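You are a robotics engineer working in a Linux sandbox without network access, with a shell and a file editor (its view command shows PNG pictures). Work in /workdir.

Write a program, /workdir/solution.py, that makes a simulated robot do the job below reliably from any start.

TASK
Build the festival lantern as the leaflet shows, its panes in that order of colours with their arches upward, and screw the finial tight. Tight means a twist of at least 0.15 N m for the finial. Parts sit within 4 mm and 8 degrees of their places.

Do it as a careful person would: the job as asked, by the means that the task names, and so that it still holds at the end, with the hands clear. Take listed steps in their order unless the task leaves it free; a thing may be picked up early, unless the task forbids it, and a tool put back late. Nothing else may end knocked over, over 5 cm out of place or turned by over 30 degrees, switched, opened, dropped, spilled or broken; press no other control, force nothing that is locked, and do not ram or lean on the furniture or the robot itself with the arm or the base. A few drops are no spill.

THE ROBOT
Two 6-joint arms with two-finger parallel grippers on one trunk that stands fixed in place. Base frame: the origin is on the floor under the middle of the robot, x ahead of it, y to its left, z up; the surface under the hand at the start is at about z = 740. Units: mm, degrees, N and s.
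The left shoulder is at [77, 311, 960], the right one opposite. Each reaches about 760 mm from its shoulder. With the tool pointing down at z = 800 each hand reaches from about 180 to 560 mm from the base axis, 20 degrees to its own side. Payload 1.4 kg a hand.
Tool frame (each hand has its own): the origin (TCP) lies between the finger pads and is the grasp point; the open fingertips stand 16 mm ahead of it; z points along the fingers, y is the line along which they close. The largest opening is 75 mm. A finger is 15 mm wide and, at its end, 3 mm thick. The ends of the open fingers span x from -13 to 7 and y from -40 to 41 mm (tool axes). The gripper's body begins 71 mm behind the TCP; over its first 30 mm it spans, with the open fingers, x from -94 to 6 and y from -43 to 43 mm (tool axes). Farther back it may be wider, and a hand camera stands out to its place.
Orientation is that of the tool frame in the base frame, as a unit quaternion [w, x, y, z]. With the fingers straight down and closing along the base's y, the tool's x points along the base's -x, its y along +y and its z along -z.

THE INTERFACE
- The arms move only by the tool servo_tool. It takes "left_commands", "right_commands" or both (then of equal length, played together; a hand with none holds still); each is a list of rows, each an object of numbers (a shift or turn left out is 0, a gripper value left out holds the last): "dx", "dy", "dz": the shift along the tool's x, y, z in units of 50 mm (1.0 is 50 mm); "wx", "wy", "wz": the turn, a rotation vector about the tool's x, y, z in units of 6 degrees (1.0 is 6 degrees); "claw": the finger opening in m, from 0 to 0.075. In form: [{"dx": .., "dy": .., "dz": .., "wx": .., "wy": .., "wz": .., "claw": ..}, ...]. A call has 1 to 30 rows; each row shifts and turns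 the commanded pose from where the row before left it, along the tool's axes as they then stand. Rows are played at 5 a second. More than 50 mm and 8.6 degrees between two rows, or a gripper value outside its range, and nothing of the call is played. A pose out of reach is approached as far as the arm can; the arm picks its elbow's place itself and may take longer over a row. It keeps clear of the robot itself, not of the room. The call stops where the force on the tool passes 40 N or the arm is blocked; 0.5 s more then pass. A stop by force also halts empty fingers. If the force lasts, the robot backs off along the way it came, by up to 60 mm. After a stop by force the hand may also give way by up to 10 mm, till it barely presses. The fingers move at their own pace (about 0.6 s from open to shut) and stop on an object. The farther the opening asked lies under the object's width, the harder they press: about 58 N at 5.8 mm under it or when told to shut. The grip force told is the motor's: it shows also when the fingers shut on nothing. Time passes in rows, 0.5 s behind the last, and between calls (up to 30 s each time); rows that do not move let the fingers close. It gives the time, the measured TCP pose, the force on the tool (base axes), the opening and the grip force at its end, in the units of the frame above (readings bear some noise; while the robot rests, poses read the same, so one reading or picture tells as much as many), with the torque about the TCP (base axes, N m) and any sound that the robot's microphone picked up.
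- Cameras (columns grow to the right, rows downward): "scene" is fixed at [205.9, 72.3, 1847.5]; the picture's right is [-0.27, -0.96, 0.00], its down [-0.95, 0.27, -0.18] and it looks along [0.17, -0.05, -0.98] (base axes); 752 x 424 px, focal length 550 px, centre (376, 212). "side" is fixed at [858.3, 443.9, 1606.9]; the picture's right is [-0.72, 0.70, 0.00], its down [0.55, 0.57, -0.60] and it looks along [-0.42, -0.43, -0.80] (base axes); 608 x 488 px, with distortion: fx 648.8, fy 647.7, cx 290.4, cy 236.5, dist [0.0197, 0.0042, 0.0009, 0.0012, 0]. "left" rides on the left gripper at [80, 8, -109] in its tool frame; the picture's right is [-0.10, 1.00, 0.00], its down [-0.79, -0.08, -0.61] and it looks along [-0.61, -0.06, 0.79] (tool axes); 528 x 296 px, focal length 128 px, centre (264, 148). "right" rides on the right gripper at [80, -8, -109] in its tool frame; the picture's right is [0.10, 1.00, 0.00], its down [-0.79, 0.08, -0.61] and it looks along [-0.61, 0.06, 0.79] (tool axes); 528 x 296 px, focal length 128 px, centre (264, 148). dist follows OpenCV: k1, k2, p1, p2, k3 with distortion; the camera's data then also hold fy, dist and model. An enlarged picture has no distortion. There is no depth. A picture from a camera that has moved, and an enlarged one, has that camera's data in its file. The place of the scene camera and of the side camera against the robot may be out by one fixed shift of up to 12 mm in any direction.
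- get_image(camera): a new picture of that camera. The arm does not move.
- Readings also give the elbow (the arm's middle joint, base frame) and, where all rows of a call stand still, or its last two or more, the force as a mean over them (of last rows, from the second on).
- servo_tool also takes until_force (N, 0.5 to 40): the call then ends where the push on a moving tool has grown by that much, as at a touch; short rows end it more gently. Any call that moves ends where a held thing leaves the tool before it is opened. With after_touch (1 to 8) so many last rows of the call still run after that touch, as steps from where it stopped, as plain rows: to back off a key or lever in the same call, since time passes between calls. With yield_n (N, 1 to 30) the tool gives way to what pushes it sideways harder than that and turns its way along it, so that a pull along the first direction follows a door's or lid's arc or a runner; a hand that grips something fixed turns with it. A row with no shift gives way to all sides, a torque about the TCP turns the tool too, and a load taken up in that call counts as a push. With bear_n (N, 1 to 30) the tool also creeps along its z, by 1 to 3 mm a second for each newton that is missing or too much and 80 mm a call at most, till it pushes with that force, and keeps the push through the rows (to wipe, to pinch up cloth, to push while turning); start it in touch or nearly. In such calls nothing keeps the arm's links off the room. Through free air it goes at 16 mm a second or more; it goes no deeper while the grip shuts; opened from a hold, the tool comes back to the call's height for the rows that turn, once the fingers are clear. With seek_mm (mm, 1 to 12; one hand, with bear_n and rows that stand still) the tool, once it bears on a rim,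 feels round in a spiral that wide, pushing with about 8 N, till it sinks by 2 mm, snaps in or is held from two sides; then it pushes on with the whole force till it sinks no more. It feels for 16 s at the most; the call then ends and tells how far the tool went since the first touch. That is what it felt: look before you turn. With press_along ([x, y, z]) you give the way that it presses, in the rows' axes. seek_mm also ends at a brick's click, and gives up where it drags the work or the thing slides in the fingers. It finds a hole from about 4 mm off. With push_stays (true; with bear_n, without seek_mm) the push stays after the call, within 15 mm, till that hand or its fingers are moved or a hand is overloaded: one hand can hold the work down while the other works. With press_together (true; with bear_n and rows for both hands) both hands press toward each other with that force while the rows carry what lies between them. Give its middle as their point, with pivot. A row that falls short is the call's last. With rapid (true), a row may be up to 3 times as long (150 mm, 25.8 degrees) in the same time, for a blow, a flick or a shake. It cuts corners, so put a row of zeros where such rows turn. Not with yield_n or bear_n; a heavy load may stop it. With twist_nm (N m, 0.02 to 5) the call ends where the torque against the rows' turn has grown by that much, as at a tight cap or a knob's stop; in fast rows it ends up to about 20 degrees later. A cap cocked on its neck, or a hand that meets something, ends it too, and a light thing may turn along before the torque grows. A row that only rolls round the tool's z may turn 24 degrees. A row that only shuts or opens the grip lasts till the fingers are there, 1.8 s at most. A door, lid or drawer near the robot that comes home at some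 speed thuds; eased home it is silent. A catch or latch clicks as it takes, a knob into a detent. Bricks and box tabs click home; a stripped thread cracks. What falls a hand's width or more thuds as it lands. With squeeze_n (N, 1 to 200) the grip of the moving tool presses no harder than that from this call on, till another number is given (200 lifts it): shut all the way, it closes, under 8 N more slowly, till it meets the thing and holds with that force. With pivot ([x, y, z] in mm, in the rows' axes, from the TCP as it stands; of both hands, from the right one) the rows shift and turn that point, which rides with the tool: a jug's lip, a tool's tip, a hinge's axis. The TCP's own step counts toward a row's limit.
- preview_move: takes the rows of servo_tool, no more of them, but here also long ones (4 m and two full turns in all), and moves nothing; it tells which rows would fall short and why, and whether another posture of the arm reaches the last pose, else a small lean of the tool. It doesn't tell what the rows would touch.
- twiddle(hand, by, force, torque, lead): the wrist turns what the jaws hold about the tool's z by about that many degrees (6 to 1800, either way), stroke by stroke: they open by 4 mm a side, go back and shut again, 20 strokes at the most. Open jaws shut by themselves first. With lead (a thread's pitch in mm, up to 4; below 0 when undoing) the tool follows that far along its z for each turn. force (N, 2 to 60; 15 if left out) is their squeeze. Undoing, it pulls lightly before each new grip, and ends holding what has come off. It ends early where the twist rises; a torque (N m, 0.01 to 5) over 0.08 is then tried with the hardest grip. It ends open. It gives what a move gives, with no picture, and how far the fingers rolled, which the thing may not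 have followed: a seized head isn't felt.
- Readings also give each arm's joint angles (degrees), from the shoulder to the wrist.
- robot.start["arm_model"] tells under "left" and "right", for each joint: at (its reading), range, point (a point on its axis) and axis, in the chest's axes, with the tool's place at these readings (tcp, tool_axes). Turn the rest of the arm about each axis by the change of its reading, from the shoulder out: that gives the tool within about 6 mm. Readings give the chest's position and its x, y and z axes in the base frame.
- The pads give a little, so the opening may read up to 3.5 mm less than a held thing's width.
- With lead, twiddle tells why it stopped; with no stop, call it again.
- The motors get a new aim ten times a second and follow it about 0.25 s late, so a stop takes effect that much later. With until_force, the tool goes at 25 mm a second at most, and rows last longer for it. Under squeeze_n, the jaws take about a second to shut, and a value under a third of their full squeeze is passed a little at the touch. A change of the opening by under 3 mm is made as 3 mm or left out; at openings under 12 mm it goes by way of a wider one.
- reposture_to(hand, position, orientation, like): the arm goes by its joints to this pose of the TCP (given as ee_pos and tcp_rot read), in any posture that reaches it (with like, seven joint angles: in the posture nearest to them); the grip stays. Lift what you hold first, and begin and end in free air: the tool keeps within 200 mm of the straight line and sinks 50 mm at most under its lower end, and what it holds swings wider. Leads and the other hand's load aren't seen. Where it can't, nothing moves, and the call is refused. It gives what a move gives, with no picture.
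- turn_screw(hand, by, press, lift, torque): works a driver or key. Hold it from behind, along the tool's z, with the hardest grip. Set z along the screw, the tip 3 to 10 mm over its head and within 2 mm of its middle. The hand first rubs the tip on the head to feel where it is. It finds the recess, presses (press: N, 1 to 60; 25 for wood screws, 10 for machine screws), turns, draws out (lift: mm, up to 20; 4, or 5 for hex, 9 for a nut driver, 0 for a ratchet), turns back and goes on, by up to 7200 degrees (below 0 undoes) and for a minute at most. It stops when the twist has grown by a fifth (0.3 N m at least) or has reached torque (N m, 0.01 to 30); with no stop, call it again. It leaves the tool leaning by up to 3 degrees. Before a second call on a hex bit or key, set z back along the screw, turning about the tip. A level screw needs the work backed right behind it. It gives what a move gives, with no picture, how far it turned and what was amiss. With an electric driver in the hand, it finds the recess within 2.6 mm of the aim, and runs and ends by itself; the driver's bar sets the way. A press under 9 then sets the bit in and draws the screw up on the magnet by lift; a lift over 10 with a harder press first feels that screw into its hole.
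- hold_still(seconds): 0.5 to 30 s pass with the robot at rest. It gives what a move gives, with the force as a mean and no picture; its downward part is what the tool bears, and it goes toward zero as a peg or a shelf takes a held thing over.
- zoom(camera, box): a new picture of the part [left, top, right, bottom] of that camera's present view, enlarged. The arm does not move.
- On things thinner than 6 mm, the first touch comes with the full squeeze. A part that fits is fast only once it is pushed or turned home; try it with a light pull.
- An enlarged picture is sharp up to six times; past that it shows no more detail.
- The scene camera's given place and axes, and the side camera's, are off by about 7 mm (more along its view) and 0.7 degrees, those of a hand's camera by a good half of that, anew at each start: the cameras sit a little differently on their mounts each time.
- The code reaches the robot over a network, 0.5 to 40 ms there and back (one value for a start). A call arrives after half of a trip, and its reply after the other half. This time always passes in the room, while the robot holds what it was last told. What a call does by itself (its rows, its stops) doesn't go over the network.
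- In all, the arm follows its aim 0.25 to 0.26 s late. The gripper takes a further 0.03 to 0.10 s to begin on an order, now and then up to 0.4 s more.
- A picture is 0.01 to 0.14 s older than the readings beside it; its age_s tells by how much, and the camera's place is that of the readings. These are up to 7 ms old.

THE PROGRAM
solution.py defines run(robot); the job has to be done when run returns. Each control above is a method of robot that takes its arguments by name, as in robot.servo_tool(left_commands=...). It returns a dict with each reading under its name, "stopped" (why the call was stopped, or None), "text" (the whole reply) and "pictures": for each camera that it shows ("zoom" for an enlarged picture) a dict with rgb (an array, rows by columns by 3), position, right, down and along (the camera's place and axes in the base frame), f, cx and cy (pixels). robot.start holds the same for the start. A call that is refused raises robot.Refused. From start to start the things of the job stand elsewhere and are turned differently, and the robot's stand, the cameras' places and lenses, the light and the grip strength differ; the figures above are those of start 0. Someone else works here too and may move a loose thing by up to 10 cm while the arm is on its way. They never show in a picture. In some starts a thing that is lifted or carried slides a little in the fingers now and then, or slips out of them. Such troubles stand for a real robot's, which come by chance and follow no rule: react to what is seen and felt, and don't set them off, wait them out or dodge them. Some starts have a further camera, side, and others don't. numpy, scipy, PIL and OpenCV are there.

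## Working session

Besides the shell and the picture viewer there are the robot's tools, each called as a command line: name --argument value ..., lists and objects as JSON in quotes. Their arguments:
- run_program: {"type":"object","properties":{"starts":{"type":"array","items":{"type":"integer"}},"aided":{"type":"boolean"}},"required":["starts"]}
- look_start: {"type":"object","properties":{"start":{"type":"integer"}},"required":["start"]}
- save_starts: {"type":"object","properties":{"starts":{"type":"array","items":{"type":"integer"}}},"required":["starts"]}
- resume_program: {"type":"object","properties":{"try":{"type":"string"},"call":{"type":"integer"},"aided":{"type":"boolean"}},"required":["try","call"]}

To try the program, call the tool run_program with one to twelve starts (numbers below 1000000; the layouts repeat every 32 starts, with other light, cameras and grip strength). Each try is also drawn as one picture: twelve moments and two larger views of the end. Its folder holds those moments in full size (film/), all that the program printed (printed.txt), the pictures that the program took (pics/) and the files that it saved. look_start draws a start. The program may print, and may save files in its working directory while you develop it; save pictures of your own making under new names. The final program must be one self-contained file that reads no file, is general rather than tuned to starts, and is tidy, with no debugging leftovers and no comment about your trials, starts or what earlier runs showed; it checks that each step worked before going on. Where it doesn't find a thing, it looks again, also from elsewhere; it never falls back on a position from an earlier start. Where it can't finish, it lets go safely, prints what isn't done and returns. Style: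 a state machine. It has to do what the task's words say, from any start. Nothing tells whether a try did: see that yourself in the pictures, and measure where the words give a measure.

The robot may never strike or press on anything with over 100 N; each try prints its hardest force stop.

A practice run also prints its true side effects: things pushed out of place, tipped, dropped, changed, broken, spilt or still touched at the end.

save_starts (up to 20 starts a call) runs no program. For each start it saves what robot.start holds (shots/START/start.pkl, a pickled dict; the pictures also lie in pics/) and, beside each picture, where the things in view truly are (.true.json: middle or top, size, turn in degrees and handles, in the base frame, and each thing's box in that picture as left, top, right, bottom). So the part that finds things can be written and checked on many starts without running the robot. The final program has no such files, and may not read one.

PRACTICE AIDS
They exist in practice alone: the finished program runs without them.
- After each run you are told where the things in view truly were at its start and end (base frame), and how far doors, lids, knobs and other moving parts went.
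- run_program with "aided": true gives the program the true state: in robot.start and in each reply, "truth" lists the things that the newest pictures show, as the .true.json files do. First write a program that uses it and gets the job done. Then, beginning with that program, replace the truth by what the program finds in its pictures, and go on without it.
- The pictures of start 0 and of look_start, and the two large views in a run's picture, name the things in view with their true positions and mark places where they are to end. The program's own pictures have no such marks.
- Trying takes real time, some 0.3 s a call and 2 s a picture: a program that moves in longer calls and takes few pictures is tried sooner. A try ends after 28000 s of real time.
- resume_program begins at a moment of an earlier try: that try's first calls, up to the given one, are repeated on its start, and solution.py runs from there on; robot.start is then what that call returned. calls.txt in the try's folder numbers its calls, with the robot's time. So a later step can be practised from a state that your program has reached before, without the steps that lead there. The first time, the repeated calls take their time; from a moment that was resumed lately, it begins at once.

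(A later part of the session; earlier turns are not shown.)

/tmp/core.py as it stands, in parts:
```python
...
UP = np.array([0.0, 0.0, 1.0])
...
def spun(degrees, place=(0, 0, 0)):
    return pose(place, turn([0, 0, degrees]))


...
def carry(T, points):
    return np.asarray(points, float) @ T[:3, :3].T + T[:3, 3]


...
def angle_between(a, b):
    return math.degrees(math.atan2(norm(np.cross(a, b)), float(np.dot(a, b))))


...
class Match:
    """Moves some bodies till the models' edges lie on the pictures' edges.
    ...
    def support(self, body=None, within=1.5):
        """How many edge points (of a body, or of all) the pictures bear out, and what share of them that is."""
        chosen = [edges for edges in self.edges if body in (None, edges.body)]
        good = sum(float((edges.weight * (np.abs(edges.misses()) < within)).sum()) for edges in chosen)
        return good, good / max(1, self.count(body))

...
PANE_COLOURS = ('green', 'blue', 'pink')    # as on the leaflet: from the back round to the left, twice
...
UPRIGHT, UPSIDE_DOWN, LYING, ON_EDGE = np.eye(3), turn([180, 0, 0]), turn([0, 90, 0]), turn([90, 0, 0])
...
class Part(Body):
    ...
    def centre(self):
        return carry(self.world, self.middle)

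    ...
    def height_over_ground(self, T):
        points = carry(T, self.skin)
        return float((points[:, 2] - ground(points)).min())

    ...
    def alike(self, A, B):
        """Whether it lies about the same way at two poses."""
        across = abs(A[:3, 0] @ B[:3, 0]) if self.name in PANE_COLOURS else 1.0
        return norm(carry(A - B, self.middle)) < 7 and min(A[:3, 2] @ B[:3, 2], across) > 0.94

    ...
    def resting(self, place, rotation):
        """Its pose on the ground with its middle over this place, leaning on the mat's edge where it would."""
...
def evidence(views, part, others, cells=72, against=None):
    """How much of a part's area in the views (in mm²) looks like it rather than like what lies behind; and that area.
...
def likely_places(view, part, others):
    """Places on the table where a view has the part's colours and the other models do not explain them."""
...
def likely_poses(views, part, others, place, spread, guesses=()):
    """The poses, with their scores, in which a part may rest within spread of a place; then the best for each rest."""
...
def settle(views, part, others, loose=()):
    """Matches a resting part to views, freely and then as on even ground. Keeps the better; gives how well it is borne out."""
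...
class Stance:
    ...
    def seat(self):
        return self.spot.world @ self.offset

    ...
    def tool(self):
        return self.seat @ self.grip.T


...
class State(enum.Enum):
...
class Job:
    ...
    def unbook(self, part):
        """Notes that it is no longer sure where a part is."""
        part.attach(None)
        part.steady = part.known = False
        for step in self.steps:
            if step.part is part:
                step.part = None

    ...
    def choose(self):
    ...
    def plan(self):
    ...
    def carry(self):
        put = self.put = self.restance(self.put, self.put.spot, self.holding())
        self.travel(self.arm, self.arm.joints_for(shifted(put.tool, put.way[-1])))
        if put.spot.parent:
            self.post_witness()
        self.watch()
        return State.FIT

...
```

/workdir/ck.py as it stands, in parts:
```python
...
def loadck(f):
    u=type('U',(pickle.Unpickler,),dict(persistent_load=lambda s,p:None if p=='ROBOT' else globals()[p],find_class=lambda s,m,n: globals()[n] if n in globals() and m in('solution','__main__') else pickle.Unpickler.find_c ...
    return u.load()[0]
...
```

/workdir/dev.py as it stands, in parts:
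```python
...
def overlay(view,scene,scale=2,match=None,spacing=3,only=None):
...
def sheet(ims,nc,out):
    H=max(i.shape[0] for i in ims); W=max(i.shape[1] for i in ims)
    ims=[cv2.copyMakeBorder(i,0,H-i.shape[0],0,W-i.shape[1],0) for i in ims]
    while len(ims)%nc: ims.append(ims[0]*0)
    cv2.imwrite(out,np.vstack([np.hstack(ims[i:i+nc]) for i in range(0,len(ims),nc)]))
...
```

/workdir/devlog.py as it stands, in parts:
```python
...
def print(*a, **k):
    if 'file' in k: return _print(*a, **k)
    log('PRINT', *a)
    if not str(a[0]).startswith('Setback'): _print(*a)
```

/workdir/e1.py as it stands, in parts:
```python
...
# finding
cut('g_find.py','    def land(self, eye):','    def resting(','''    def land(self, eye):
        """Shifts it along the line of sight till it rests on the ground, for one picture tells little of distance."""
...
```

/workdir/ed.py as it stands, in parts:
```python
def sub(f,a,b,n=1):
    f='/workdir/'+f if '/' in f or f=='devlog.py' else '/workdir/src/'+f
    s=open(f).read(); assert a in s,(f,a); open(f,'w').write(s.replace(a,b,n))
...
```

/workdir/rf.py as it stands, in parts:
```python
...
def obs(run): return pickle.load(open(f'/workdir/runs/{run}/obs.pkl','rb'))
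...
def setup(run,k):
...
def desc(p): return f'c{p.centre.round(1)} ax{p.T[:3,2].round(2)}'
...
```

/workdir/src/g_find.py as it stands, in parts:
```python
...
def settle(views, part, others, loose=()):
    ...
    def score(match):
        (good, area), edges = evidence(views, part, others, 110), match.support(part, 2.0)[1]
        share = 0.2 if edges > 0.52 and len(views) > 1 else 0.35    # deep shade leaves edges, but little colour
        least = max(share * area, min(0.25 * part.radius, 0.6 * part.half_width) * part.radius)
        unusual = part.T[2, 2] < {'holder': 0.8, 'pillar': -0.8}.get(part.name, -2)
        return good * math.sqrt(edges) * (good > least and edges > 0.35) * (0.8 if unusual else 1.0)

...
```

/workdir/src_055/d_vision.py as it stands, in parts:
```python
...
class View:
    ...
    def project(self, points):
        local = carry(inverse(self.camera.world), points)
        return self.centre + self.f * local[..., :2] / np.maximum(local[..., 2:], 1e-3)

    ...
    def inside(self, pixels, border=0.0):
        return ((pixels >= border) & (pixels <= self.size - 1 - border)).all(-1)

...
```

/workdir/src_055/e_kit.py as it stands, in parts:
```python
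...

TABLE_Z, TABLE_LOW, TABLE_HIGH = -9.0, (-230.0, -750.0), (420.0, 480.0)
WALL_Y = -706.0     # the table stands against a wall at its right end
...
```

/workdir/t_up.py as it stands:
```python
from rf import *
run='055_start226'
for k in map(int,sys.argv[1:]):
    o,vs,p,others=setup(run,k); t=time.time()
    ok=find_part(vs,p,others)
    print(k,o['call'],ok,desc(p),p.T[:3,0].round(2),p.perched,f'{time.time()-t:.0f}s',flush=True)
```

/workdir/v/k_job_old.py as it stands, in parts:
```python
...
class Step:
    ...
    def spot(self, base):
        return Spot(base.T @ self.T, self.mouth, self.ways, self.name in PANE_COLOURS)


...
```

```bash
cd /workdir && export OMP_NUM_THREADS=1 OPENBLAS_NUM_THREADS=1 && cat > t_up2.py <<'E'
from rf import *
run='055_start226'
ims=[]
P=np.array([-92,483,34.])
for k in map(int,sys.argv[1:]):
    o,vs,p,others=setup(run,k)
    for v in vs:
        px=v.project(P)
        if v.inside(px[None])[0]:
            print(k,px,v.size,[(round(g,2),q.round()) for g,q in likely_places(v,p,others)])
            im=overlay(v,others,1); cv2.circle(im,tuple(np.round(px).astype(int)),40,(0,0,255),1); ims.append(im)
sheet(ims,2,'v/a.png')
E
python3 t_up2.py 175 177 179 181 183 185 187; sed -n 1,196p src/d_vision.py
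```

```text
175 [132.69 324.47] [752 424] [(0.07, array([-30.,  35.,  24.])), (0.05, array([33., 47., 24.])), (0.05, array([-15., -58.,  24.])), (0.05, array([114., -49.,   8.]))]
181 [478.67 243.24] [528 296] [(0.26, array([36., 56., 24.])), (0.25, array([ 96., 365.,   8.])), (0.17, array([-45.,  -1.,  24.])), (0.16, array([ 15., 257.,   8.]))]

# ---------------------------------------------------------------------------- matching models to pictures

def cast(bodies, eye, rays):
    """Distance, material and body number of what the models show along these rays."""
    depth, material, owner = np.full(len(rays), np.inf), np.zeros(len(rays), int), np.full(len(rays), -1)
    for number, body in enumerate(bodies):
        T = body.world
        local_eye, local_rays = (eye - T[:3, 3]) @ T[:3, :3], rays @ T[:3, :3]
        for solid in body.solids:
            to_middle = solid.middle - local_eye
            beyond = to_middle @ to_middle - solid.reach ** 2
            i = np.flatnonzero(local_rays @ to_middle > (math.sqrt(beyond) if beyond > 0 else -np.inf))
            if len(i):
                t, face = solid.hit(local_eye, local_rays[i])
                nearer = t < depth[i]
                i = i[nearer]
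                depth[i], material[i], owner[i] = t[nearer], face[nearer], number
    return depth, material, owner


class View:
    """A picture, and the body that stands for its camera (x right, y down, z along the view)."""

    def __init__(self, picture, camera, balance):
        self.rgb, self.camera, self.balance = picture['rgb'], camera, balance
        self.f, self.centre = float(picture['f']), np.array([picture['cx'], picture['cy']], float) - 0.5
        self.size = np.array(self.rgb.shape[1::-1])
        self.smooth = cv2.GaussianBlur(self.rgb.astype(np.float32), (0, 0), 0.6)

    def project(self, points):
        local = carry(inverse(self.camera.world), points)
        return self.centre + self.f * local[..., :2] / np.maximum(local[..., 2:], 1e-3)

    def rays(self, pixels):
        flat = (np.asarray(pixels, float) - self.centre) / self.f
        return unit(np.concatenate([flat, np.ones_like(flat[..., :1])], -1)) @ self.camera.world[:3, :3].T

    def inside(self, pixels, border=0.0):
        return ((pixels >= border) & (pixels <= self.size - 1 - border)).all(-1)

    def sample(self, pixels):
        pixels = pixels.astype(np.float32)
        return cv2.remap(self.smooth, pixels[..., 0], pixels[..., 1], cv2.INTER_LINEAR, borderMode=cv2.BORDER_REPLICATE)

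    def colour(self, pixels):
        return colour_of(self.sample(pixels)) - self.balance

    def cast(self, bodies, pixels):
        return cast(bodies, self.camera.world[:3, 3], self.rays(pixels))

    def kept(self):
        """This view, with a camera that stays where the picture was taken."""
        view = copy.copy(self)
        view.camera = Body('camera', T=self.camera.world)
        return view

    def outline(self, body, spacing):
        """Points along all edges of a body, about spacing pixels apart, and their directions, in its own frame."""
        eye = carry(inverse(body.world), self.camera.world[:3, 3])
        lines = np.concatenate([solid.lines(eye) for solid in body.solids])
        a, along = lines[:, 0] - eye, unit(lines[:, 1] - lines[:, 0])
        start = (a * along).sum(1)
        far = np.linalg.norm(a - start[:, None] * along, axis=1) + 1e-6
        first = np.arctan2(start, far)
        sweep = np.arctan2(start + np.linalg.norm(lines[:, 1] - lines[:, 0], axis=1), far) - first
        i, share = spread(np.round(sweep * self.f / spacing).astype(int))
        points = [lines[i, 0] + along[i] * (far[i] * np.tan(first[i] + share * sweep[i]) - start[i])[:, None]]
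        directions = [along[i]]
        circles = np.concatenate([solid.circles for solid in body.solids])
        size = circles[:, 3] * self.f / np.linalg.norm(circles[:, :3] - eye, axis=1)
        i, share = spread(np.minimum(np.round(2 * math.pi * size / spacing), 200).astype(int))
        cosine, sine = np.cos(2 * math.pi * share), np.sin(2 * math.pi * share)
        points.append(circles[i, :3] + circles[i, 3:] * np.c_[cosine, sine, 0 * sine])
        directions.append(np.c_[-sine, cosine, 0 * sine])
        return np.concatenate(points), np.concatenate(directions)


class Edges:
    """The places where a body's model shows a change of material in a view, and where the picture shows it."""

    REACH = 8

    def __init__(self, view, body, scene, search, spacing):
        self.view, self.body = view, body
        local, directions = view.outline(body, spacing)
        T, eye = body.world, view.camera.world[:3, 3]
        points = carry(T, local)
        pixels = view.project(points)
        i = np.flatnonzero(view.inside(pixels, 3))
        along = unit(view.project(points[i] + 0.01 * directions[i] @ T[:3, :3].T) - pixels[i])
        normal = along[:, ::-1] * [1, -1]
        depth, sides, _ = view.cast(scene, np.r_[pixels[i] - 0.004 * normal, pixels[i] + 0.004 * normal])
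        depth, sides = depth.reshape(2, -1), sides.reshape(2, -1)
        keep = (np.abs(depth.min(0) - np.linalg.norm(points[i] - eye, axis=1)) < 1.2) & DISTINCT[sides[0], sides[1]]
        i, normal, sides = i[keep], normal[keep], sides[:, keep]
        step = max(0.75, search / self.REACH)
        clear = view.cast(scene, np.r_[pixels[i] - 2.6 * step * normal, pixels[i] + 2.6 * step * normal])[1]
        keep = ~DISTINCT[clear.reshape(2, -1), sides].any(0)
        self.index, self.normal, self.sides = i[keep], normal[keep], sides[:, keep]
        self.local, self.found, self.weight = local[self.index], pixels[self.index], np.zeros(len(self.index))
        self.swelling = body.blur * ((self.found - view.project(carry(T, body.solids[0].middle))) * self.normal).sum(1)
        if len(self.index):
            self.search(step, search)

    def search(self, step, search):
        """Finds the step from the one material to the other across each edge, then its steepest place."""
        half = 3
        offsets = np.arange(-self.REACH - half, self.REACH + half + 1) * step
        colour = self.view.colour(self.found[:, None] + offsets[:, None] * self.normal[:, None])
        votes = vote(colour, self.sides[1][:, None], self.sides[0][:, None])
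        count = len(offsets) - 2 * half
        score = sum(votes[:, half + k:half + k + count] - votes[:, half - k:half - k + count] for k in (1, 2, 3)) / 6
        offsets = offsets[half:-half]
        best = (score - 0.25 * (offsets / search) ** 2).argmax(1)
        self.weight = np.clip((score[np.arange(len(best)), best] - 0.25) / 0.4, 0, 1)
        fine = offsets[best, None] + np.linspace(-3, 3, 13) * step
        rgb = self.view.sample(self.found[:, None] + fine[..., None] * self.normal[:, None])
        change = unit(rgb[:, -3:].mean(1) - rgb[:, :3].mean(1))
        slope = np.maximum(np.einsum('nkc,nc->nk', np.diff(rgb, axis=1), change), 0) ** 2 + 1e-9
        offset = (slope * (fine[:, 1:] + fine[:, :-1]) / 2).sum(1) / slope.sum(1)
        self.found = self.found + offset[:, None] * self.normal

    def misses(self):
        """How far, in pixels, the picture's edges lie from the model's."""
        return ((self.found - self.view.project(carry(self.body.world, self.local))) * self.normal).sum(1)

    def jacobian(self, free):
        """How the model's edges move for steps of the free bodies, each in its own frame."""
        C, points = self.view.camera.world, carry(self.body.world, self.local)
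        seen = carry(inverse(C), points)
        pull = np.c_[self.normal, -(self.normal * seen[:, :2]).sum(1) / seen[:, 2]] * self.view.f / seen[:, 2:]
        pull = pull @ C[:3, :3].T
        columns = []
        for body in free:
            sign, T = self.body.rides_on(body) - self.view.camera.rides_on(body), body.world
            lever = np.cross(points - T[:3, 3], pull) * math.pi / 180
            columns.append(sign * np.c_[pull @ T[:3, :3], lever @ T[:3, :3]])
        return np.concatenate(columns, 1)


class Match:
    """Moves some bodies till the models' edges lie on the pictures' edges.

    free maps each body that may move to how far it may be off: six deviations in its own frame, or a covariance.
    """

    EDGE_NOISE = 1.0

    def __init__(self, views, scene, free, searches, use=None, spacing=5.0):
        self.free = list(free)
        self.start = [body.T.copy() for body in self.free]
        self.prior = np.zeros((6 * len(free), 6 * len(free)))
        for k, doubt in enumerate(free.values()):
            doubt = np.asarray(doubt, float)
            self.prior[6 * k:6 * k + 6, 6 * k:6 * k + 6] = np.linalg.inv(np.diag(doubt ** 2) if doubt.ndim == 1 else doubt)
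        self.covariance = np.linalg.inv(self.prior)
        for search in searches:
            self.edges = [Edges(view, body, scene, search, spacing) for view in views for body in use or scene
                          if body.solids and any(body.rides_on(f) != view.camera.rides_on(f) for f in free)]
            self.edges = [edges for edges in self.edges if len(edges.index)]
            for tolerance in (0.5, 0.3, 0.2, 0.2):
                self.improve(max(0.7, tolerance * search), max(1.0, search / 4))

    def improve(self, tolerance, coarseness):
        drift = np.concatenate([to_step(inverse(start) @ body.T) for start, body in zip(self.start, self.free)])
        normal, pull = self.prior.copy(), -self.prior @ drift
        for edges in self.edges:
            misses, jacobian = edges.misses(), edges.jacobian(self.free)
            weight = edges.weight / (1 + (misses / tolerance) ** 2) ** 2 / (self.EDGE_NOISE * coarseness) ** 2
            terms = np.c_[jacobian, misses]
            sums, size = terms.T @ (terms * weight[:, None]), (weight * edges.swelling) @ terms
            sums -= np.outer(size, size) / (1 + weight @ edges.swelling ** 2)   # a wrong size tells nothing
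            normal += sums[:-1, :-1]
            pull += sums[:-1, -1]
        self.covariance = np.linalg.inv(normal)
        for body, step in zip(self.free, (self.covariance @ pull).reshape(-1, 6)):
            body.T = body.T @ from_step(step)

    def doubt(self, body):
        k = 6 * self.free.index(body)
        return self.covariance[k:k + 6, k:k + 6]

    def count(self, body=None):
        """How many edge points (of a body, or of all) ought to show."""
        return sum(len(edges.index) for edges in self.edges if body in (None, edges.body))

    def support(self, body=None, within=1.5):
        """How many edge points (of a body, or of all) the pictures bear out, and what share of them that is."""
        chosen = [edges for edges in self.edges if body in (None, edges.body)]
        good = sum(float((edges.weight * (np.abs(edges.misses()) < within)).sum()) for edges in chosen)
        return good, good / max(1, self.count(body))

    def shows(self, body):
        count, share = self.support(body)
        return count > 8 and share > 0.42
```

View /workdir/v/a.png

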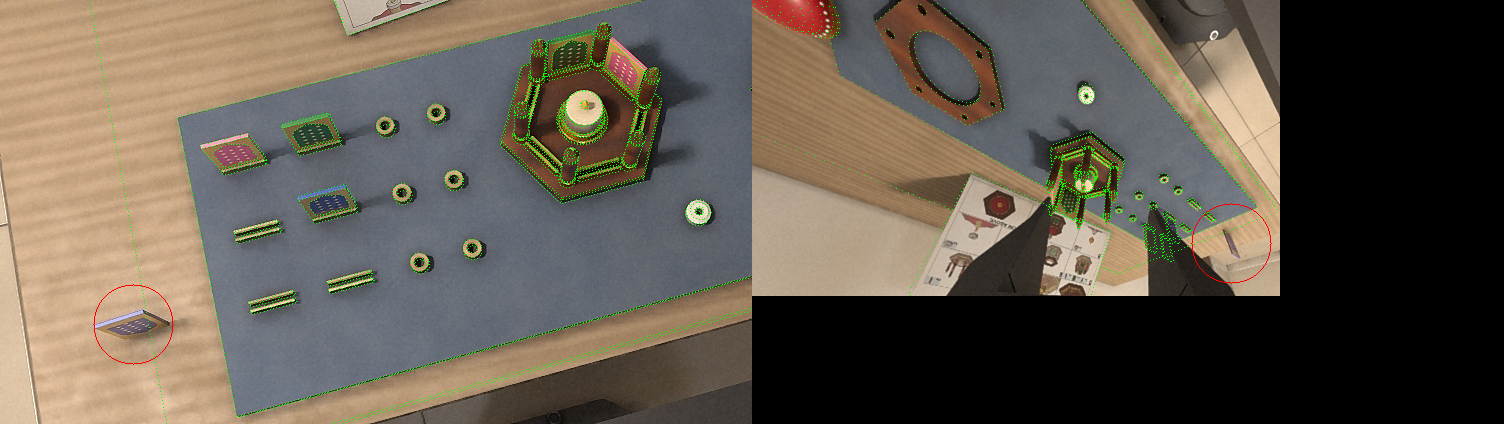

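```bash
cd /workdir && export OMP_NUM_THREADS=1 OPENBLAS_NUM_THREADS=1 && grep -n "TABLE_HIGH\|TABLE_LOW" src/*.py && python3 - <<'E'
from ed import *
sub('e_kit.py',"(420.0, 480.0)","(420.0, 580.0)")
E
python3 t_up2.py 175 181 191 207; python3 t_up.py 175 191 207; sed -n 85,120p src/b2_colours.py
```

```text
src/e_kit.py:4:TABLE_Z, TABLE_LOW, TABLE_HIGH = -9.0, (-230.0, -750.0), (420.0, 480.0)
src/e_kit.py:37:    return [Body('table', [Hull(box((*TABLE_LOW, -40), (*TABLE_HIGH, TABLE_Z)), 'table')]),
175 [132.69 324.47] [752 424] [(0.17, array([-84., 494.,  -1.])), (0.07, array([-30.,  35.,  24.])), (0.05, array([33., 47., 24.])), (0.05, array([-15., -58.,  24.]))]
181 [478.67 243.24] [528 296] [(0.26, array([36., 56., 24.])), (0.25, array([ 96., 365.,   8.])), (0.17, array([-45.,  -1.,  24.])), (0.16, array([-81., 533.,  -1.]))]
191 [132.69 324.47] [752 424] [(0.16, array([-84., 494.,  -1.])), (0.07, array([-36.,  26.,  24.])), (0.06, array([33., 47., 24.])), (0.05, array([114., -52.,   8.]))]
207 [132.69 324.47] [752 424] [(0.16, array([-84., 494.,  -1.])), (0.08, array([-30.,  35.,  24.])), (0.05, array([33., 47., 24.])), (0.05, array([114., -46.,   8.]))]
175 633 False c[-65.3 324.8  45.7] ax[ 0.03 -0.12  0.99] [-0.99 -0.14  0.02] False 2s
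191 690 False c[-65.3 324.8  45.7] ax[ 0.03 -0.12  0.99] [-0.99 -0.14  0.02] False 1s
207 747 False c[-65.3 324.8  45.7] ax[ 0.03 -0.12  0.99] [-0.99 -0.14  0.02] False 1s
    return np.median(colour[colour[:, 2] >= np.median(colour[:, 2])], 0)


def likelihood(colour, material):
    """How well colours (relative to the mat's) suit materials, as a logarithm; 0 is no better than chance."""
    off = np.einsum('...ij,...j->...i', LOOK_WHITEN[material], colour[..., None, :] - LOOK_MEAN[material])
    return np.maximum((LOOK_PEAK[material] - 3.5 * np.log1p((off ** 2).sum(-1) / 4.0)).max(-1), 0.0)


def vote(colour, material, other):
    """From 1, where a colour speaks for a material, to -1, where it speaks for the other."""
    return np.tanh((likelihood(colour, material) - likelihood(colour, other)) / 2)


KIN = np.arange(len(COLOURS))
KIN[MATERIAL['wood side']] = MATERIAL['wood']   # a side that is turned up to the light looks like a top


def testimony(colour, material, behind):
    """As vote, for a part that may lie any way up in front of something."""
    own = np.maximum(likelihood(colour, material), likelihood(colour, KIN[material]))
    return np.tanh((own - likelihood(colour, behind)) / 2) * (KIN[material] != KIN[behind])


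def distinct_pairs():
    """Which two materials differ enough for the edge between them to show."""
    numbers = np.arange(len(COLOURS))
    typical = LOOK_MEAN[:, :, None] + 1.5 * np.r_[np.eye(3), -np.eye(3)] @ LOOK_SPREAD.swapaxes(-1, -2)
    votes = vote(typical[:, None], numbers[:, None, None, None], numbers[:, None, None])
    clarity = (votes.mean(-1) * LOOK_SHARE[:, None]).sum(-1)
    return clarity + clarity.T > 1.5


DISTINCT = distinct_pairs()
LIKE_THE_ROOM = [MATERIAL['table'], MATERIAL['bead']]   # the table ends anywhere, and the leaflet is white
DISTINCT[LIKE_THE_ROOM, MATERIAL['other']] = DISTINCT[MATERIAL['other'], LIKE_THE_ROOM] = False
```

```bash
cd /workdir && export OMP_NUM_THREADS=1 OPENBLAS_NUM_THREADS=1 && cat > t_up3.py <<'E'
from rf import *
o,vs,p,others=setup('055_start226',175)
v=vs[0]; place=np.array([-84,494,-1.]); ims=[]
for sp in (0.3*p.radius+4, 30):
  for s,T in likely_poses([v],p,others,place,sp):
    p.T=T; a=desc(p); sc,p.T,per=settle([v],p,others); m=Match([v],others+[p],{p:[.01]*6},[4],[p],3.0)
    print(f'{s:.0f}',a,'->',desc(p),f'{sc:.0f}',per,'ev',np.round(evidence([v],p,others,110)),'sup',np.round(m.support(p,2),2),f'h{p.height_over_ground(p.T):.1f}')
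    ims.append(overlay(v,others+[p],3,only=[p])[850:1100,230:580])
for yaw in (-10,0,10,20):
    p.T=spun(yaw,(-92,483,-9)); sc,p.T,per=settle([v],p,others); m=Match([v],others+[p],{p:[.01]*6},[4],[p],3.0)
    print('true',desc(p),f'{sc:.0f}',per,'ev',np.round(evidence([v],p,others,110)),'sup',np.round(m.support(p,2),2))
    ims.append(overlay(v,others+[p],3,only=[p])[850:1100,230:580])
sheet(ims,4,'v/a.png')
E
python3 t_up3.py
```

```text
647 c[-91.3 483.6  34.7] ax[ 0.04  0.03 -1.  ] -> c[-92.2 482.9  34. ] ax[ 0.   -0.01 -1.  ] 0 True ev [ 511. 1229.] sup [70.67  0.92] h-0.2
635 c[-94.  483.2  36.8] ax[-0.08  0.15  0.99] -> c[-93.2 482.6  36.1] ax[-0.07  0.08  0.99] 0 True ev [174. 683.] sup [18.    0.51] h0.6
623 c[-94.3 478.5  39.8] ax[ 0.09  0.38 -0.92] -> c[-95.2 480.8  39.7] ax[ 0.08  0.37 -0.93] 0 True ev [203. 863.] sup [30.    0.53] h-0.0
545 c[-94.4 480.7  40. ] ax[-0.1  -0.43  0.9 ] -> c[-94.2 482.2  40. ] ax[-0.12 -0.43  0.9 ] 0 True ev [254. 784.] sup [22.12  0.49] h0.0
515 c[-95.5 479.5  36.6] ax[-0.3  -0.12  0.95] -> c[-96.6 479.3  36.7] ax[-0.25 -0.13  0.96] 0 True ev [178. 534.] sup [14.11  0.43] h0.1
635 c[-93.  481.7  35. ] ax[ 0.03  0.04 -1.  ] -> c[-92.2 482.8  34. ] ax[ 0.   -0.01 -1.  ] 0 True ev [ 510. 1229.] sup [70.66  0.92] h-0.1
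563 c[-94.3 480.7  39.6] ax[ 0.21  0.49 -0.85] -> c[-94.5 480.1  39.9] ax[ 0.15  0.53 -0.83] 0 True ev [127. 516.] sup [17.    0.57] h0.2
547 c[-93.5 488.1  39.8] ax[ 0.21  0.47 -0.85] -> c[-92.1 487.5  39.8] ax[ 0.18  0.44 -0.88] 0 True ev [207. 540.] sup [18.63  0.64] h-0.2
535 c[-93.3 479.7  37. ] ax[-0.08  0.16  0.98] -> c[-93.5 478.4  36. ] ax[-0.08  0.1   0.99] 0 True ev [123. 610.] sup [17.03  0.5 ] h0.1
524 c[-92.6 478.1  38.1] ax[-0.04 -0.21  0.98] -> c[-92.5 482.5  35.4] ax[-0.  0.  1.] 0 True ev [ 473. 1223.] sup [73.93  0.88] h1.3
true c[-92.9 485.1  35.6] ax[-0.03  0.11  0.99] 0 True ev [210. 919.] sup [26.14  0.4 ]
true c[-92.4 482.6  34.2] ax[0.   0.01 1.  ] 0 True ev [ 463. 1238.] sup [74.16  0.88]
true c[-92.5 482.5  34.4] ax[0.   0.01 1.  ] 0 True ev [ 458. 1242.] sup [74.13  0.88]
true c[-92.5 482.5  34.2] ax[0.   0.02 1.  ] 0 True ev [ 450. 1252.] sup [71.    0.88]
```

View /workdir/v/a.png

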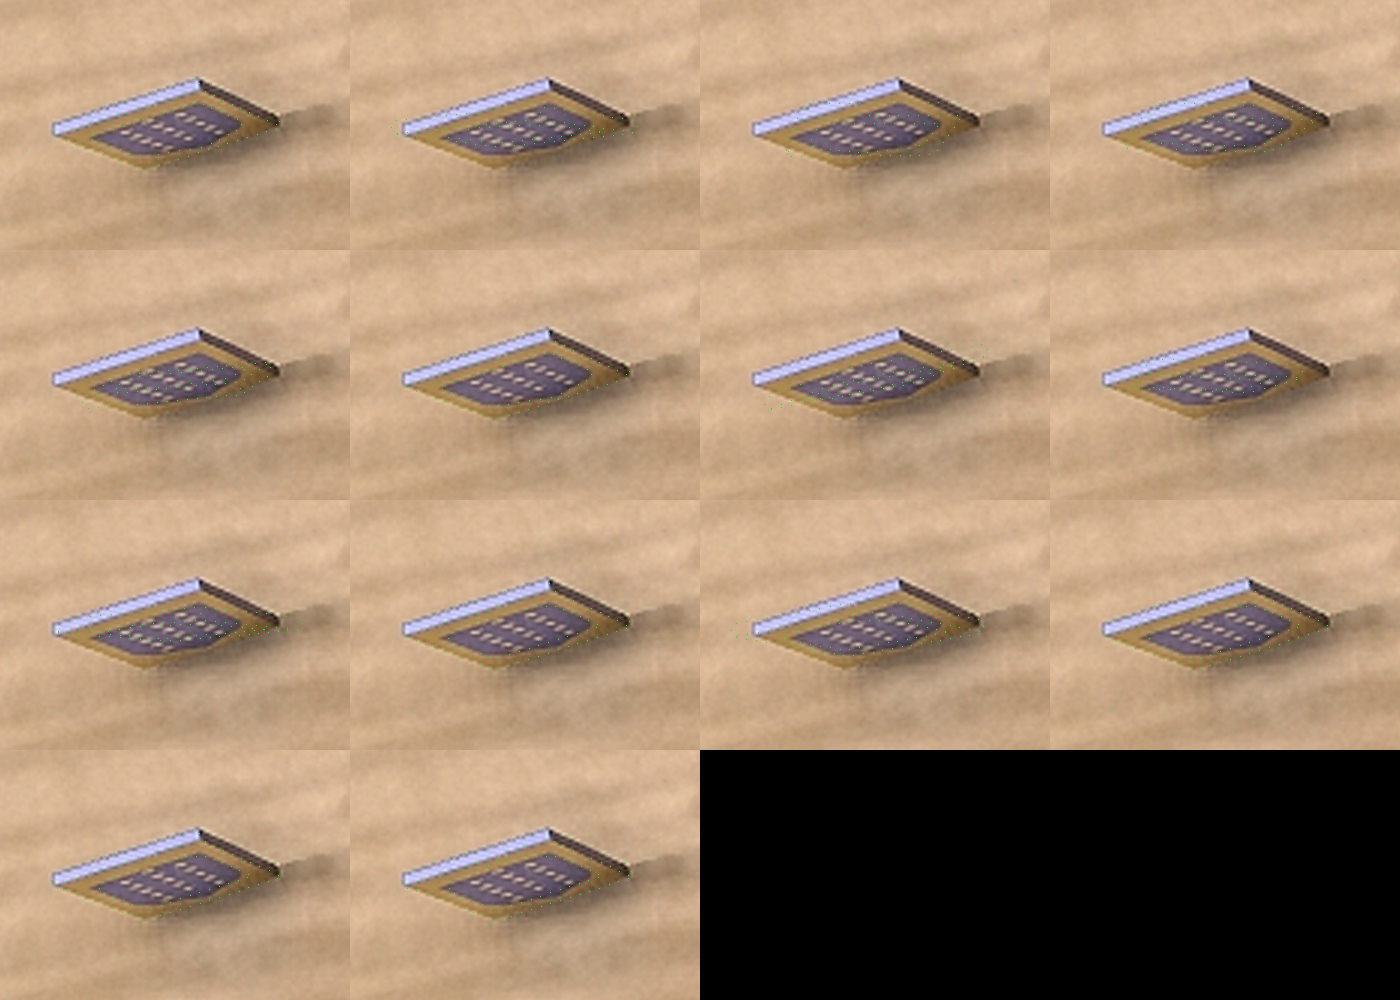

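```bash
cd /workdir && export OMP_NUM_THREADS=1 OPENBLAS_NUM_THREADS=1 && python3 - <<'E'
from ed import *
sub('g_find.py',"min(0.25 * part.radius, 0.6 * part.half_width) * part.radius)\n","min(0.25 * part.radius, 0.6 * part.half_width) * part.radius) * (0.6 if edges > 0.8 else 1.0)\n")
E
python3 t_up.py 175 191 207; cat ck.py; ls runs/055_start226/*.pkl | tail -8; cat t_plan.py | head -40
```

```text
175 633 True c[-92.3 482.8  34. ] ax[ 0. -0. -1.] [-1.   -0.05 -0.  ] False 1s
191 690 True c[-92.4 482.8  34. ] ax[ 0. -0. -1.] [-1.   -0.05 -0.  ] False 1s
207 747 True c[-92.4 482.8  34. ] ax[ 0. -0. -1.] [-1.   -0.05 -0.  ] False 1s
from rf import *
import io,zlib
def _pset(s, d): Part.__init__(s, d['name']); s.__dict__.update(d)
Part.__setstate__=_pset
def loadck(f):
    u=type('U',(pickle.Unpickler,),dict(persistent_load=lambda s,p:None if p=='ROBOT' else globals()[p],find_class=lambda s,m,n: globals()[n] if n in globals() and m in('solution','__main__') else pickle.Unpickler.find_class(s,m,n)))(io.BytesIO(zlib.decompress(open(f,'rb').read())))
    return u.load()[0]
def anyck(run): return loadck(sorted(glob.glob(f'/workdir/runs/{run}/ck*'))[1])
runs/055_start226/ck0625_search.pkl
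runs/055_start226/ck0676_examine.pkl
runs/055_start226/ck0676_recover.pkl
runs/055_start226/ck0682_search.pkl
runs/055_start226/ck0733_examine.pkl
runs/055_start226/ck0733_recover.pkl
runs/055_start226/ck0739_search.pkl
runs/055_start226/obs.pkl
from dev import *
class Fake:
    def __init__(s,n): s.start=pickle.load(open(f'/workdir/shots/{n}/start.pkl','rb'))
def world(o,loose=(),leaf=None):
    r=Fake(0); arms=[Arm(r,s) for s in('left','right')]; B=pose([*o,749])
    for a in arms: a.board=B; a.locate()
    room=Room(B,spun(0,(200,0,-9)) if leaf is None else leaf); room.parts=[Part('pillar',T.copy()) for T in PILLAR_STANDS]+[Part(c,T.copy()) for c,T in zip(['pink','blue','blue','green','green','pink'],PANE_STANDS)]+[Part(n,T) for n,T in loose]
    return room,arms
def desc(s,pl):
    T=s.tool; q=s.arm.joints_for(T); q2=q; c=pl.room.clearance(s.arm,q2,[Bulk.of_hand(round(s.opening)),Bulk.of_hand(round(s.grip.width))],pl.obstacles)
    return f'{s.arm.side[0]} t{angle_between(T[:3,2],-UP):.0f} c{s.cost:.1f} m{s.arm.margin(q2):.0f} clr{c[0]:.1f},{c[1]:.1f}'
FIRST=int(os.environ.get("FIRST",8)); LAST=int(os.environ.get("LAST",99))
def one(a):
    o,loose,leaf=a; room,arms=world(o,loose,leaf); out=[f'== {o}']; done=[]
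    for k,step in enumerate(leaflet(room,carry(arms[0].foot,arms[0].linkage.root))):
        t=time.time(); name,goal=step.name,step.spot
        ps=sorted([p for p in room.parts if p.name==name and p not in done],key=lambda p:p.T[0,3]+.1*p.T[1,3])[:2]; p=ps[0]
        for leg in range(3 if LAST>=k>=FIRST else 0):
            opts=[]
            for p in ps:
                pl=Planner(room,arms,p); opts.append((*pl.next_move(pl.takes(Spot(p.T,12 if name in PANE_COLOURS+('pillar',) else 0)),goal),p,pl))
            cost,take,put,p,pl=min(opts,key=lambda x:x[0]); ps=[p]
            if not take: out.append(f'{name} {goal.world[:2,3]} NONE {p.T[:3,3]} {p.T[:3,2]}'); break
            arm=take.arm; rr=''
            try:
                arm.joints=arm.joints_for(shifted(take.tool,take.way[-1])); arm.load=p; p.parent=arm.tool; p.T=inverse(take.grip.T)
                rr=len(route(room,arm,arm.joints_for(shifted(put.tool,put.way[-1])),take.grip.width))
            except Setback as e: rr='NO ROUTE'
            arm.load=None; p.parent=None; p.T=put.seat; arm.joints=arm.joints_for(shifted(put.tool,put.way[-1])); w=arms[arm is arms[0]]; j=lookout(room,w,arm); rr=f'{rr} look '+('NONE' if j is None else str(carry(w.pose_at(j),w.eye.body.T[:3,3])[:2].round()))
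            out.append(f'{name} {put.seat[:2,3].round()} {cost:.1f} w{take.grip.width} g{carry(take.grip.T,PADS[:3,3]).round()} | {desc(take,pl)} | {desc(put,pl)} rows {rr} {time.time()-t:.0f}s'+('' if put.spot is goal else ' REST'))
            if put.spot is goal: break
        p.T=goal.world; p.attach(goal.parent); done.append(p)
    return '\n'.join(out)
if __name__=='__main__':
    from multiprocessing import Pool
    S=pickle.load(open('s006.pkl','rb'))
    print('\n'.join(Pool(2).map(one,[(ORIGIN[n%32],S[n][2],S[n][3]) for n in map(int,sys.argv[1:])])))
```

```bash
cd /workdir && export OMP_NUM_THREADS=1 OPENBLAS_NUM_THREADS=1 && cat > t_up4.py <<'E'
from ck import *
def show(s): return f'{s.arm.side[0]} t{angle_between(s.tool[:3,2],-UP):.0f} w{s.grip.width} at {s.seat[:3,3].round()} ax{s.seat[:3,2].round(2)} c{s.cost:.1f}'
for rest,place in [(UPSIDE_DOWN,(-92,483)),(UPRIGHT,(-92,483)),(ON_EDGE,(-92,483)),(UPSIDE_DOWN,(-120,100)),(ON_EDGE,(-130,60))][int(sys.argv[1])::2]:
    job=loadck('runs/055_start226/ck0625_search.pkl'); p=job.part
    p.T=p.resting(np.array([*place,0.]),rest); p.known=True; p.steady=False
    print('==',place,rest[2].round())
    for leg in range(5):
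        t=time.time(); job.arm.load=None; st=job.plan()
        if st is not State.FETCH: print(st); 
        if st is State.CHOOSE: continue
        if st is not State.FETCH: break
        print(job.part is p,show(job.take),'|',show(job.put),f'{time.time()-t:.0f}s',flush=True)
        if job.part is not p:
            job.unbook(job.part); job.part.T=job.put.seat; job.part.steady=job.part.known=True; job.step.part=job.part; job.choose(); continue
        if job.put.spot is job.step.spot: break
        p.T=job.put.spot.world; p.steady=job.put.spot.mouth>0
E
python3 t_up4.py 0 > /tmp/a.txt 2>&1 & python3 t_up4.py 1 > /tmp/b.txt 2>&1; wait; cat /tmp/a.txt /tmp/b.txt
```

```text
== (-92, 483) [ 0.  0. -1.]
State.CHOOSE
True l t60 w47 at [-92. 483.  77.] ax[ 0. -0. -1.] c11.6 | l t30 w47 at [-152.   43.    2.] ax[0.5  0.87 0.  ] c4.4 5s
True l t20 w47 at [-152.   43.    2.] ax[0.5  0.87 0.  ] c5.2 | l t70 w47 at [-25. 352.   0.] ax[0. 0. 1.] c3.0 2s
False l t35 w4 at [-25. 272.   0.] ax[0. 0. 1.] c2.9 | l t35 w4 at [-28. -49.  16.] ax[-0. -0.  1.] c14.5 1s
True l t30 w4 at [-25. 352.   0.] ax[0. 0. 1.] c3.0 | l t30 w4 at [29. 50. 16.] ax[-0. -0.  1.] c7.3 0s
== (-92, 483) [0. 1. 0.]
False l t35 w4 at [-25. 272.   0.] ax[0. 0. 1.] c2.9 | l t35 w4 at [-28. -49.  16.] ax[-0. -0.  1.] c14.5 1s
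State.CHOOSE
False r t20 w4 at [-28. -49.  16.] ax[-0. -0.  1.] c4.0 | r t20 w4 at [29. 50. 16.] ax[-0. -0.  1.] c8.1 1s
State.CHOOSE
State.NUDGE
== (-130, 60) [0. 1. 0.]
False l t35 w4 at [-25. 272.   0.] ax[0. 0. 1.] c2.9 | l t35 w4 at [-28. -49.  16.] ax[-0. -0.  1.] c14.5 1s
State.CHOOSE
False r t20 w4 at [-28. -49.  16.] ax[-0. -0.  1.] c4.0 | r t20 w4 at [29. 50. 16.] ax[-0. -0.  1.] c8.1 1s
State.CHOOSE
State.NUDGE
== (-92, 483) [0. 0. 1.]
True l t35 w4 at [-92. 483.  -9.] ax[0. 0. 1.] c2.5 | l t35 w4 at [-28. -49.  16.] ax[-0. -0.  1.] c14.5 0s
== (-120, 100) [ 0.  0. -1.]
False l t35 w4 at [-25. 272.   0.] ax[0. 0. 1.] c2.9 | l t35 w4 at [-28. -49.  16.] ax[-0. -0.  1.] c14.5 1s
State.CHOOSE
False r t20 w4 at [-28. -49.  16.] ax[-0. -0.  1.] c4.0 | r t20 w4 at [29. 50. 16.] ax[-0. -0.  1.] c8.1 1s
State.CHOOSE
State.NUDGE
```

```bash
cd /workdir && export OMP_NUM_THREADS=1 OPENBLAS_NUM_THREADS=1 && cat > t_reg.py <<'E'
from rf import *
from multiprocessing import Pool
def one(run):
    out=[]
    try: O=obs(run)
    except Exception as e: return ''
    for k,o in enumerate(O):
        if o['n']!=-1 or o['find'] not in('find_part','find_near'): continue
        if o['name'] not in PANE_COLOURS and (o['ok'] or k%2): continue
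        try: o,vs,p,others=setup(run,k)
        except Exception as e: out.append(f'{run} {k} ERR {e!r}'[:80]); continue
        ok=(find_part if o['find']=='find_part' else find_near)(vs,p,others)
        same=ok==o['ok'] and (not ok or p.alike(p.T,o['T']))
        out.append(f"{'same' if same else 'DIFF'} {run} {k} @{o['call']} {o['find']} {o['name']} was {o['ok']} {carry(o['T'],p.middle).round()} {o['T'][:3,2].round(1)} now {ok} {p.centre.round()} {p.T[:3,2].round(1)}")
    return '\n'.join(out)
runs=[os.path.basename(r) for n in ('043','045','048','049','051','055') for r in sorted(glob.glob(f'runs/{n}_*'))]
for s in Pool(2).imap(one,runs):
    if s: print(s,flush=True)
E
timeout 560 python3 t_reg.py > /tmp/reg.txt 2>&1; grep -c same /tmp/reg.txt; grep -v same /tmp/reg.txt | cut -c1-170 | head -60
```

```text
226
DIFF 043_start64 252 @895 find_part pillar was False [ 56. -43.  69.] [-0. -0.  1.] now True [  6. 171.  48.] [0.4 0.2 0.9]
DIFF 043_start64 268 @954 find_part pillar was False [ 56. -43.  69.] [-0. -0.  1.] now True [  1. 172.  50.] [0.4 0.1 0.9]
DIFF 043_start64 284 @1014 find_part pillar was False [ 56. -43.  69.] [-0. -0.  1.] now True [ 13. 184.  41.] [-0.5 -0.3 -0.8]
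DIFF 043_start64 348 @1230 find_part pillar was False [ 56. -43.  69.] [-0. -0.  1.] now True [ -8. 159.  52.] [0.3 0.1 1. ]
DIFF 043_start64 362 @1283 find_part pillar was False [ 56. -43.  69.] [-0. -0.  1.] now True [ 354. -251.   -2.] [-0.9 -0.4 -0. ]
DIFF 043_start64 364 @1290 find_part pillar was False [ 56. -43.  69.] [-0. -0.  1.] now True [ -8. 159.  51.] [0.3 0.1 1. ]
DIFF 043_start64 378 @1341 find_part pillar was False [ 56. -43.  69.] [-0. -0.  1.] now True [ 350. -251.   -2.] [-0.9 -0.3 -0. ]
DIFF 043_start64 396 @1407 find_part pillar was False [ 56. -43.  69.] [-0. -0.  1.] now True [ 75. 263.   7.] [-0.6 -0.8  0. ]
DIFF 043_start64 410 @1464 find_part blue was False [ -5. 177.  44.] [0.  0.1 1. ] now True [-77. 138.  49.] [0.4 0.2 0.9]
DIFF 043_start64 440 @1571 find_part pillar was False [ 56. -43.  69.] [-0. -0.  1.] now True [ 352. -251.   -2.] [0.9 0.3 0. ]
DIFF 043_start64 442 @1578 find_part pillar was False [ 56. -43.  69.] [-0. -0.  1.] now True [ -8. 166.  48.] [0.4 0.2 0.9]
DIFF 043_start64 456 @1631 find_part pillar was False [ 56. -43.  69.] [-0. -0.  1.] now True [ 352. -250.   -2.] [-0.9 -0.3 -0. ]
DIFF 043_start64 478 @1711 find_part pillar was False [-64. 106.  47.] [-0.   0.5 -0.9] now True [ 358. -248.    3.] [-0.9 -0.3  0.1]
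DIFF 043_start64 480 @1718 find_part pillar was False [-64. 106.  47.] [-0.   0.5 -0.9] now True [ 18. 189.  31.] [-0.6 -0.5 -0.6]
DIFF 043_start64 508 @1819 find_part pillar was False [-67. 100.  48.] [-0.1  0.4 -0.9] now True [-61. 122.  53.] [-0. -0.  1.]
DIFF 043_start65 124 @421 find_near pillar was False [ 61. -37.  69.] [-0.  0.  1.] now True [ 34. -16.  30.] [-0.6 -0.8 -0.2]
DIFF 043_start65 138 @463 find_near pillar was False [61. 29. 69.] [-0.  0.  1.] now True [ 33. -16.  31.] [-0.6 -0.8 -0.2]
DIFF 043_start65 154 @521 find_near pillar was False [ 40. -18.  25.] [ 0.8  0.6 -0. ] now True [ 34. -16.  30.] [-0.6 -0.8 -0.2]
DIFF 043_start65 170 @579 find_near pillar was False [ 38. -19.  23.] [-0.7 -0.7 -0. ] now True [ 34. -16.  30.] [-0.6 -0.8 -0.2]
DIFF 043_start65 186 @637 find_near pillar was False [ 38. -19.  23.] [-0.7 -0.7 -0. ] now True [ 33. -16.  30.] [-0.6 -0.8 -0.2]
DIFF 043_start65 202 @695 find_near pillar was False [ 40. -20.  23.] [-0.8 -0.7 -0. ] now True [ 33. -16.  31.] [-0.6 -0.8 -0.2]
DIFF 043_start65 218 @753 find_near pillar was False [ 38. -19.  25.] [-0.7 -0.7 -0. ] now True [ 33. -16.  31.] [-0.6 -0.8 -0.2]
DIFF 043_start65 234 @811 find_near pillar was False [ 39. -18.  23.] [-0.8 -0.7 -0. ] now True [ 33. -16.  31.] [-0.6 -0.8 -0.2]
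DIFF 043_start65 250 @869 find_near pillar was False [ 39. -19.  24.] [-0.7 -0.7 -0. ] now True [ 33. -16.  31.] [-0.6 -0.8 -0.2]
DIFF 043_start65 266 @927 find_near pillar was False [ 41. -17.  24.] [ 0.8  0.6 -0. ] now True [ 33. -16.  31.] [-0.6 -0.8 -0.2]
DIFF 043_start66 234 @837 find_near pillar was False [  -8. -413.   13.] [-0.4 -0.8 -0.4] now True [   2. -438.   -3.] [-1.  -0.2  0. ]
DIFF 043_start67 156 @567 find_part pink was True [-17. 124.  12.] [0.9 0.5 0. ] now True [-14. 128.   2.] [0.9 0.5 0. ]
DIFF 043_start67 196 @704 find_near pillar was False [ 1. 70. 69.] [-0. -0.  1.] now True [ 4. 31. 37.] [-0.9  0.1 -0.3]
DIFF 043_start67 216 @767 find_near pillar was False [37. 78. 20.] [-0.2  1.  -0.2] now True [ 7. 31. 38.] [ 0.9 -0.   0.3]
DIFF 043_start67 224 @796 find_near pillar was False [  5. -16.  44.] [-0.2 -0.9  0.5] now True [ 8. 31. 38.] [ 0.9 -0.   0.3]
DIFF 043_start67 232 @827 find_near pillar was False [ 1. 17. 33.] [-0.1  1.  -0.3] now True [ 8. 31. 38.] [ 0.9 -0.   0.3]
DIFF 043_start67 238 @851 find_near pillar was False [35. 80. 21.] [-0.2  1.  -0.2] now True [ 8. 31. 37.] [ 0.9 -0.   0.3]
DIFF 045_start102 14 @40 find_part bead was False [0. 0. 7.] [0. 0. 1.] now True [221. 400.   0.] [-0.2 -0.2  1. ]
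DIFF 045_start103 262 @937 find_near pillar was False [58. 36. 69.] [-0.  -0.1  1. ] now True [57. 32. 68.] [-0.  0.  1.]
DIFF 045_start103 268 @959 find_near pillar was False [99. 54. 24.] [0.9 0.5 0. ] now True [58. 32. 68.] [-0. -0.  1.]
DIFF 045_start104 14 @40 find_part bead was False [0. 0. 7.] [0. 0. 1.] now True [-42.  40.  29.] [-0.5  0.8  0.3]
DIFF 045_start104 237 @848 find_part pink was True [-106.  168.   19.] [-1.  -0.1 -0.2] now True [-104.  167.    2.] [-1.  -0.1 -0. ]
DIFF 045_start104 240 @854 find_near pink was False [-106.  168.   19.] [-1.  -0.1 -0.2] now True [-105.  167.   10.] [-1.  -0.1 -0. ]
DIFF 045_start104 241 @862 find_part pink was True [-105.  166.   10.] [-1.  -0.1 -0. ] now True [-104.  167.    2.] [-1.  -0.1 -0. ]
DIFF 045_start107 301 @1078 find_part green was True [-137. -224.   31.] [-1.  -0.  -0.2] now True [-133. -223.   39.] [-0.9 -0.  -0.4]
DIFF 045_start107 305 @1092 find_part green was True [-133. -223.   40.] [-0.9 -0.  -0.4] now True [-132. -225.   31.] [ 1.   0.  -0.2]
DIFF 045_start107 309 @1106 find_part green was False [-133. -223.   40.] [-0.9 -0.  -0.4] now True [-132. -225.   31.] [ 1.   0.  -0.1]
DIFF 045_start107 311 @1113 find_part green was True [ 54. -84.  19.] [-0.   1.   0.1] now False [-133. -223.   40.] [-0.9 -0.  -0.4]
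DIFF 045_start107 315 @1127 find_part green was False [ 54. -84.  19.] [-0.   1.   0.1] now True [-135. -224.   34.] [-1.  -0.  -0.3]
DIFF 045_start107 317 @1134 find_part green was True [ 52. -83.  25.] [ 0.2 -0.9 -0.4] now True [ 56. -84.  18.] [-0.1  1.   0.2]
DIFF 045_start107 321 @1148 find_part green was False [ 52. -83.  25.] [ 0.2 -0.9 -0.4] now True [-132. -224.   30.] [ 1.  -0.  -0.1]
DIFF 045_start107 327 @1169 find_part green was False [ 53. -81.  24.] [ 0.2 -0.9 -0.3] now True [-137. -224.   30.] [1.  0.  0.2]
DIFF 045_start107 329 @1176 find_part green was True [ 57. -77.  21.] [-0.1  1.   0.2] now True [ 53. -81.  22.] [-0.  -1.  -0.1]
DIFF 045_start107 333 @1191 find_part green was False [ 57. -77.  21.] [-0.1  1.   0.2] now True [-132. -225.   35.] [-1.  -0.   0.3]
DIFF 045_start107 335 @1198 find_part green was True [ 56. -79.  23.] [0. 1. 0.] now True [ 55. -75.  18.] [ 0.1 -0.9 -0.3]
DIFF 045_start107 339 @1213 find_part green was False [ 56. -79.  23.] [0. 1. 0.] now True [-132. -223.   38.] [-0.9 -0.  -0.3]
DIFF 045_start107 345 @1235 find_part green was False [ 56. -79.  22.] [ 0.1 -0.9 -0.3] now True [-128. -225.   24.] [-1.  0. -0.]
DIFF 045_start107 351 @1257 find_part green was False [ 54. -78.  23.] [ 0.2 -0.9 -0.3] now True [-130. -225.   33.] [ 1.   0.  -0.2]
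DIFF 045_start107 353 @1264 find_part green was True [ 51. -87.  27.] [-0.3  0.8  0.4] now True [ 55. -78.  23.] [0.  1.  0.1]
DIFF 045_start107 357 @1279 find_part green was False [ 51. -87.  27.] [-0.3  0.8  0.4] now True [-134. -224.   28.] [1.  0.  0.1]
DIFF 045_start107 359 @1286 find_part green was True [ 54. -79.  19.] [-0.   1.   0.1] now True [ 56. -79.  23.] [ 0.  -1.  -0.1]
DIFF 045_start96 4 @10 find_part bead was False [0. 0. 7.] [0. 0. 1.] now True [ 101. -428.   -2.] [ 0. -0.  1.]
DIFF 048_start111 14 @40 find_part bead was False [0. 0. 7.] [0. 0. 1.] now True [  -9. -474.   -2.] [-0. -0.  1.]
DIFF 051_start162 190 @657 find_near pillar was False [-57.  33.  69.] [-0. -0.  1.] now True [-46.  -8.  59.] [ 0.2  0.6 -0.8]
DIFF 051_start166 14 @40 find_part bead was False [0. 0. 7.] [0. 0. 1.] now True [227. 396.  -2.] [-0.  0.  1.]
```

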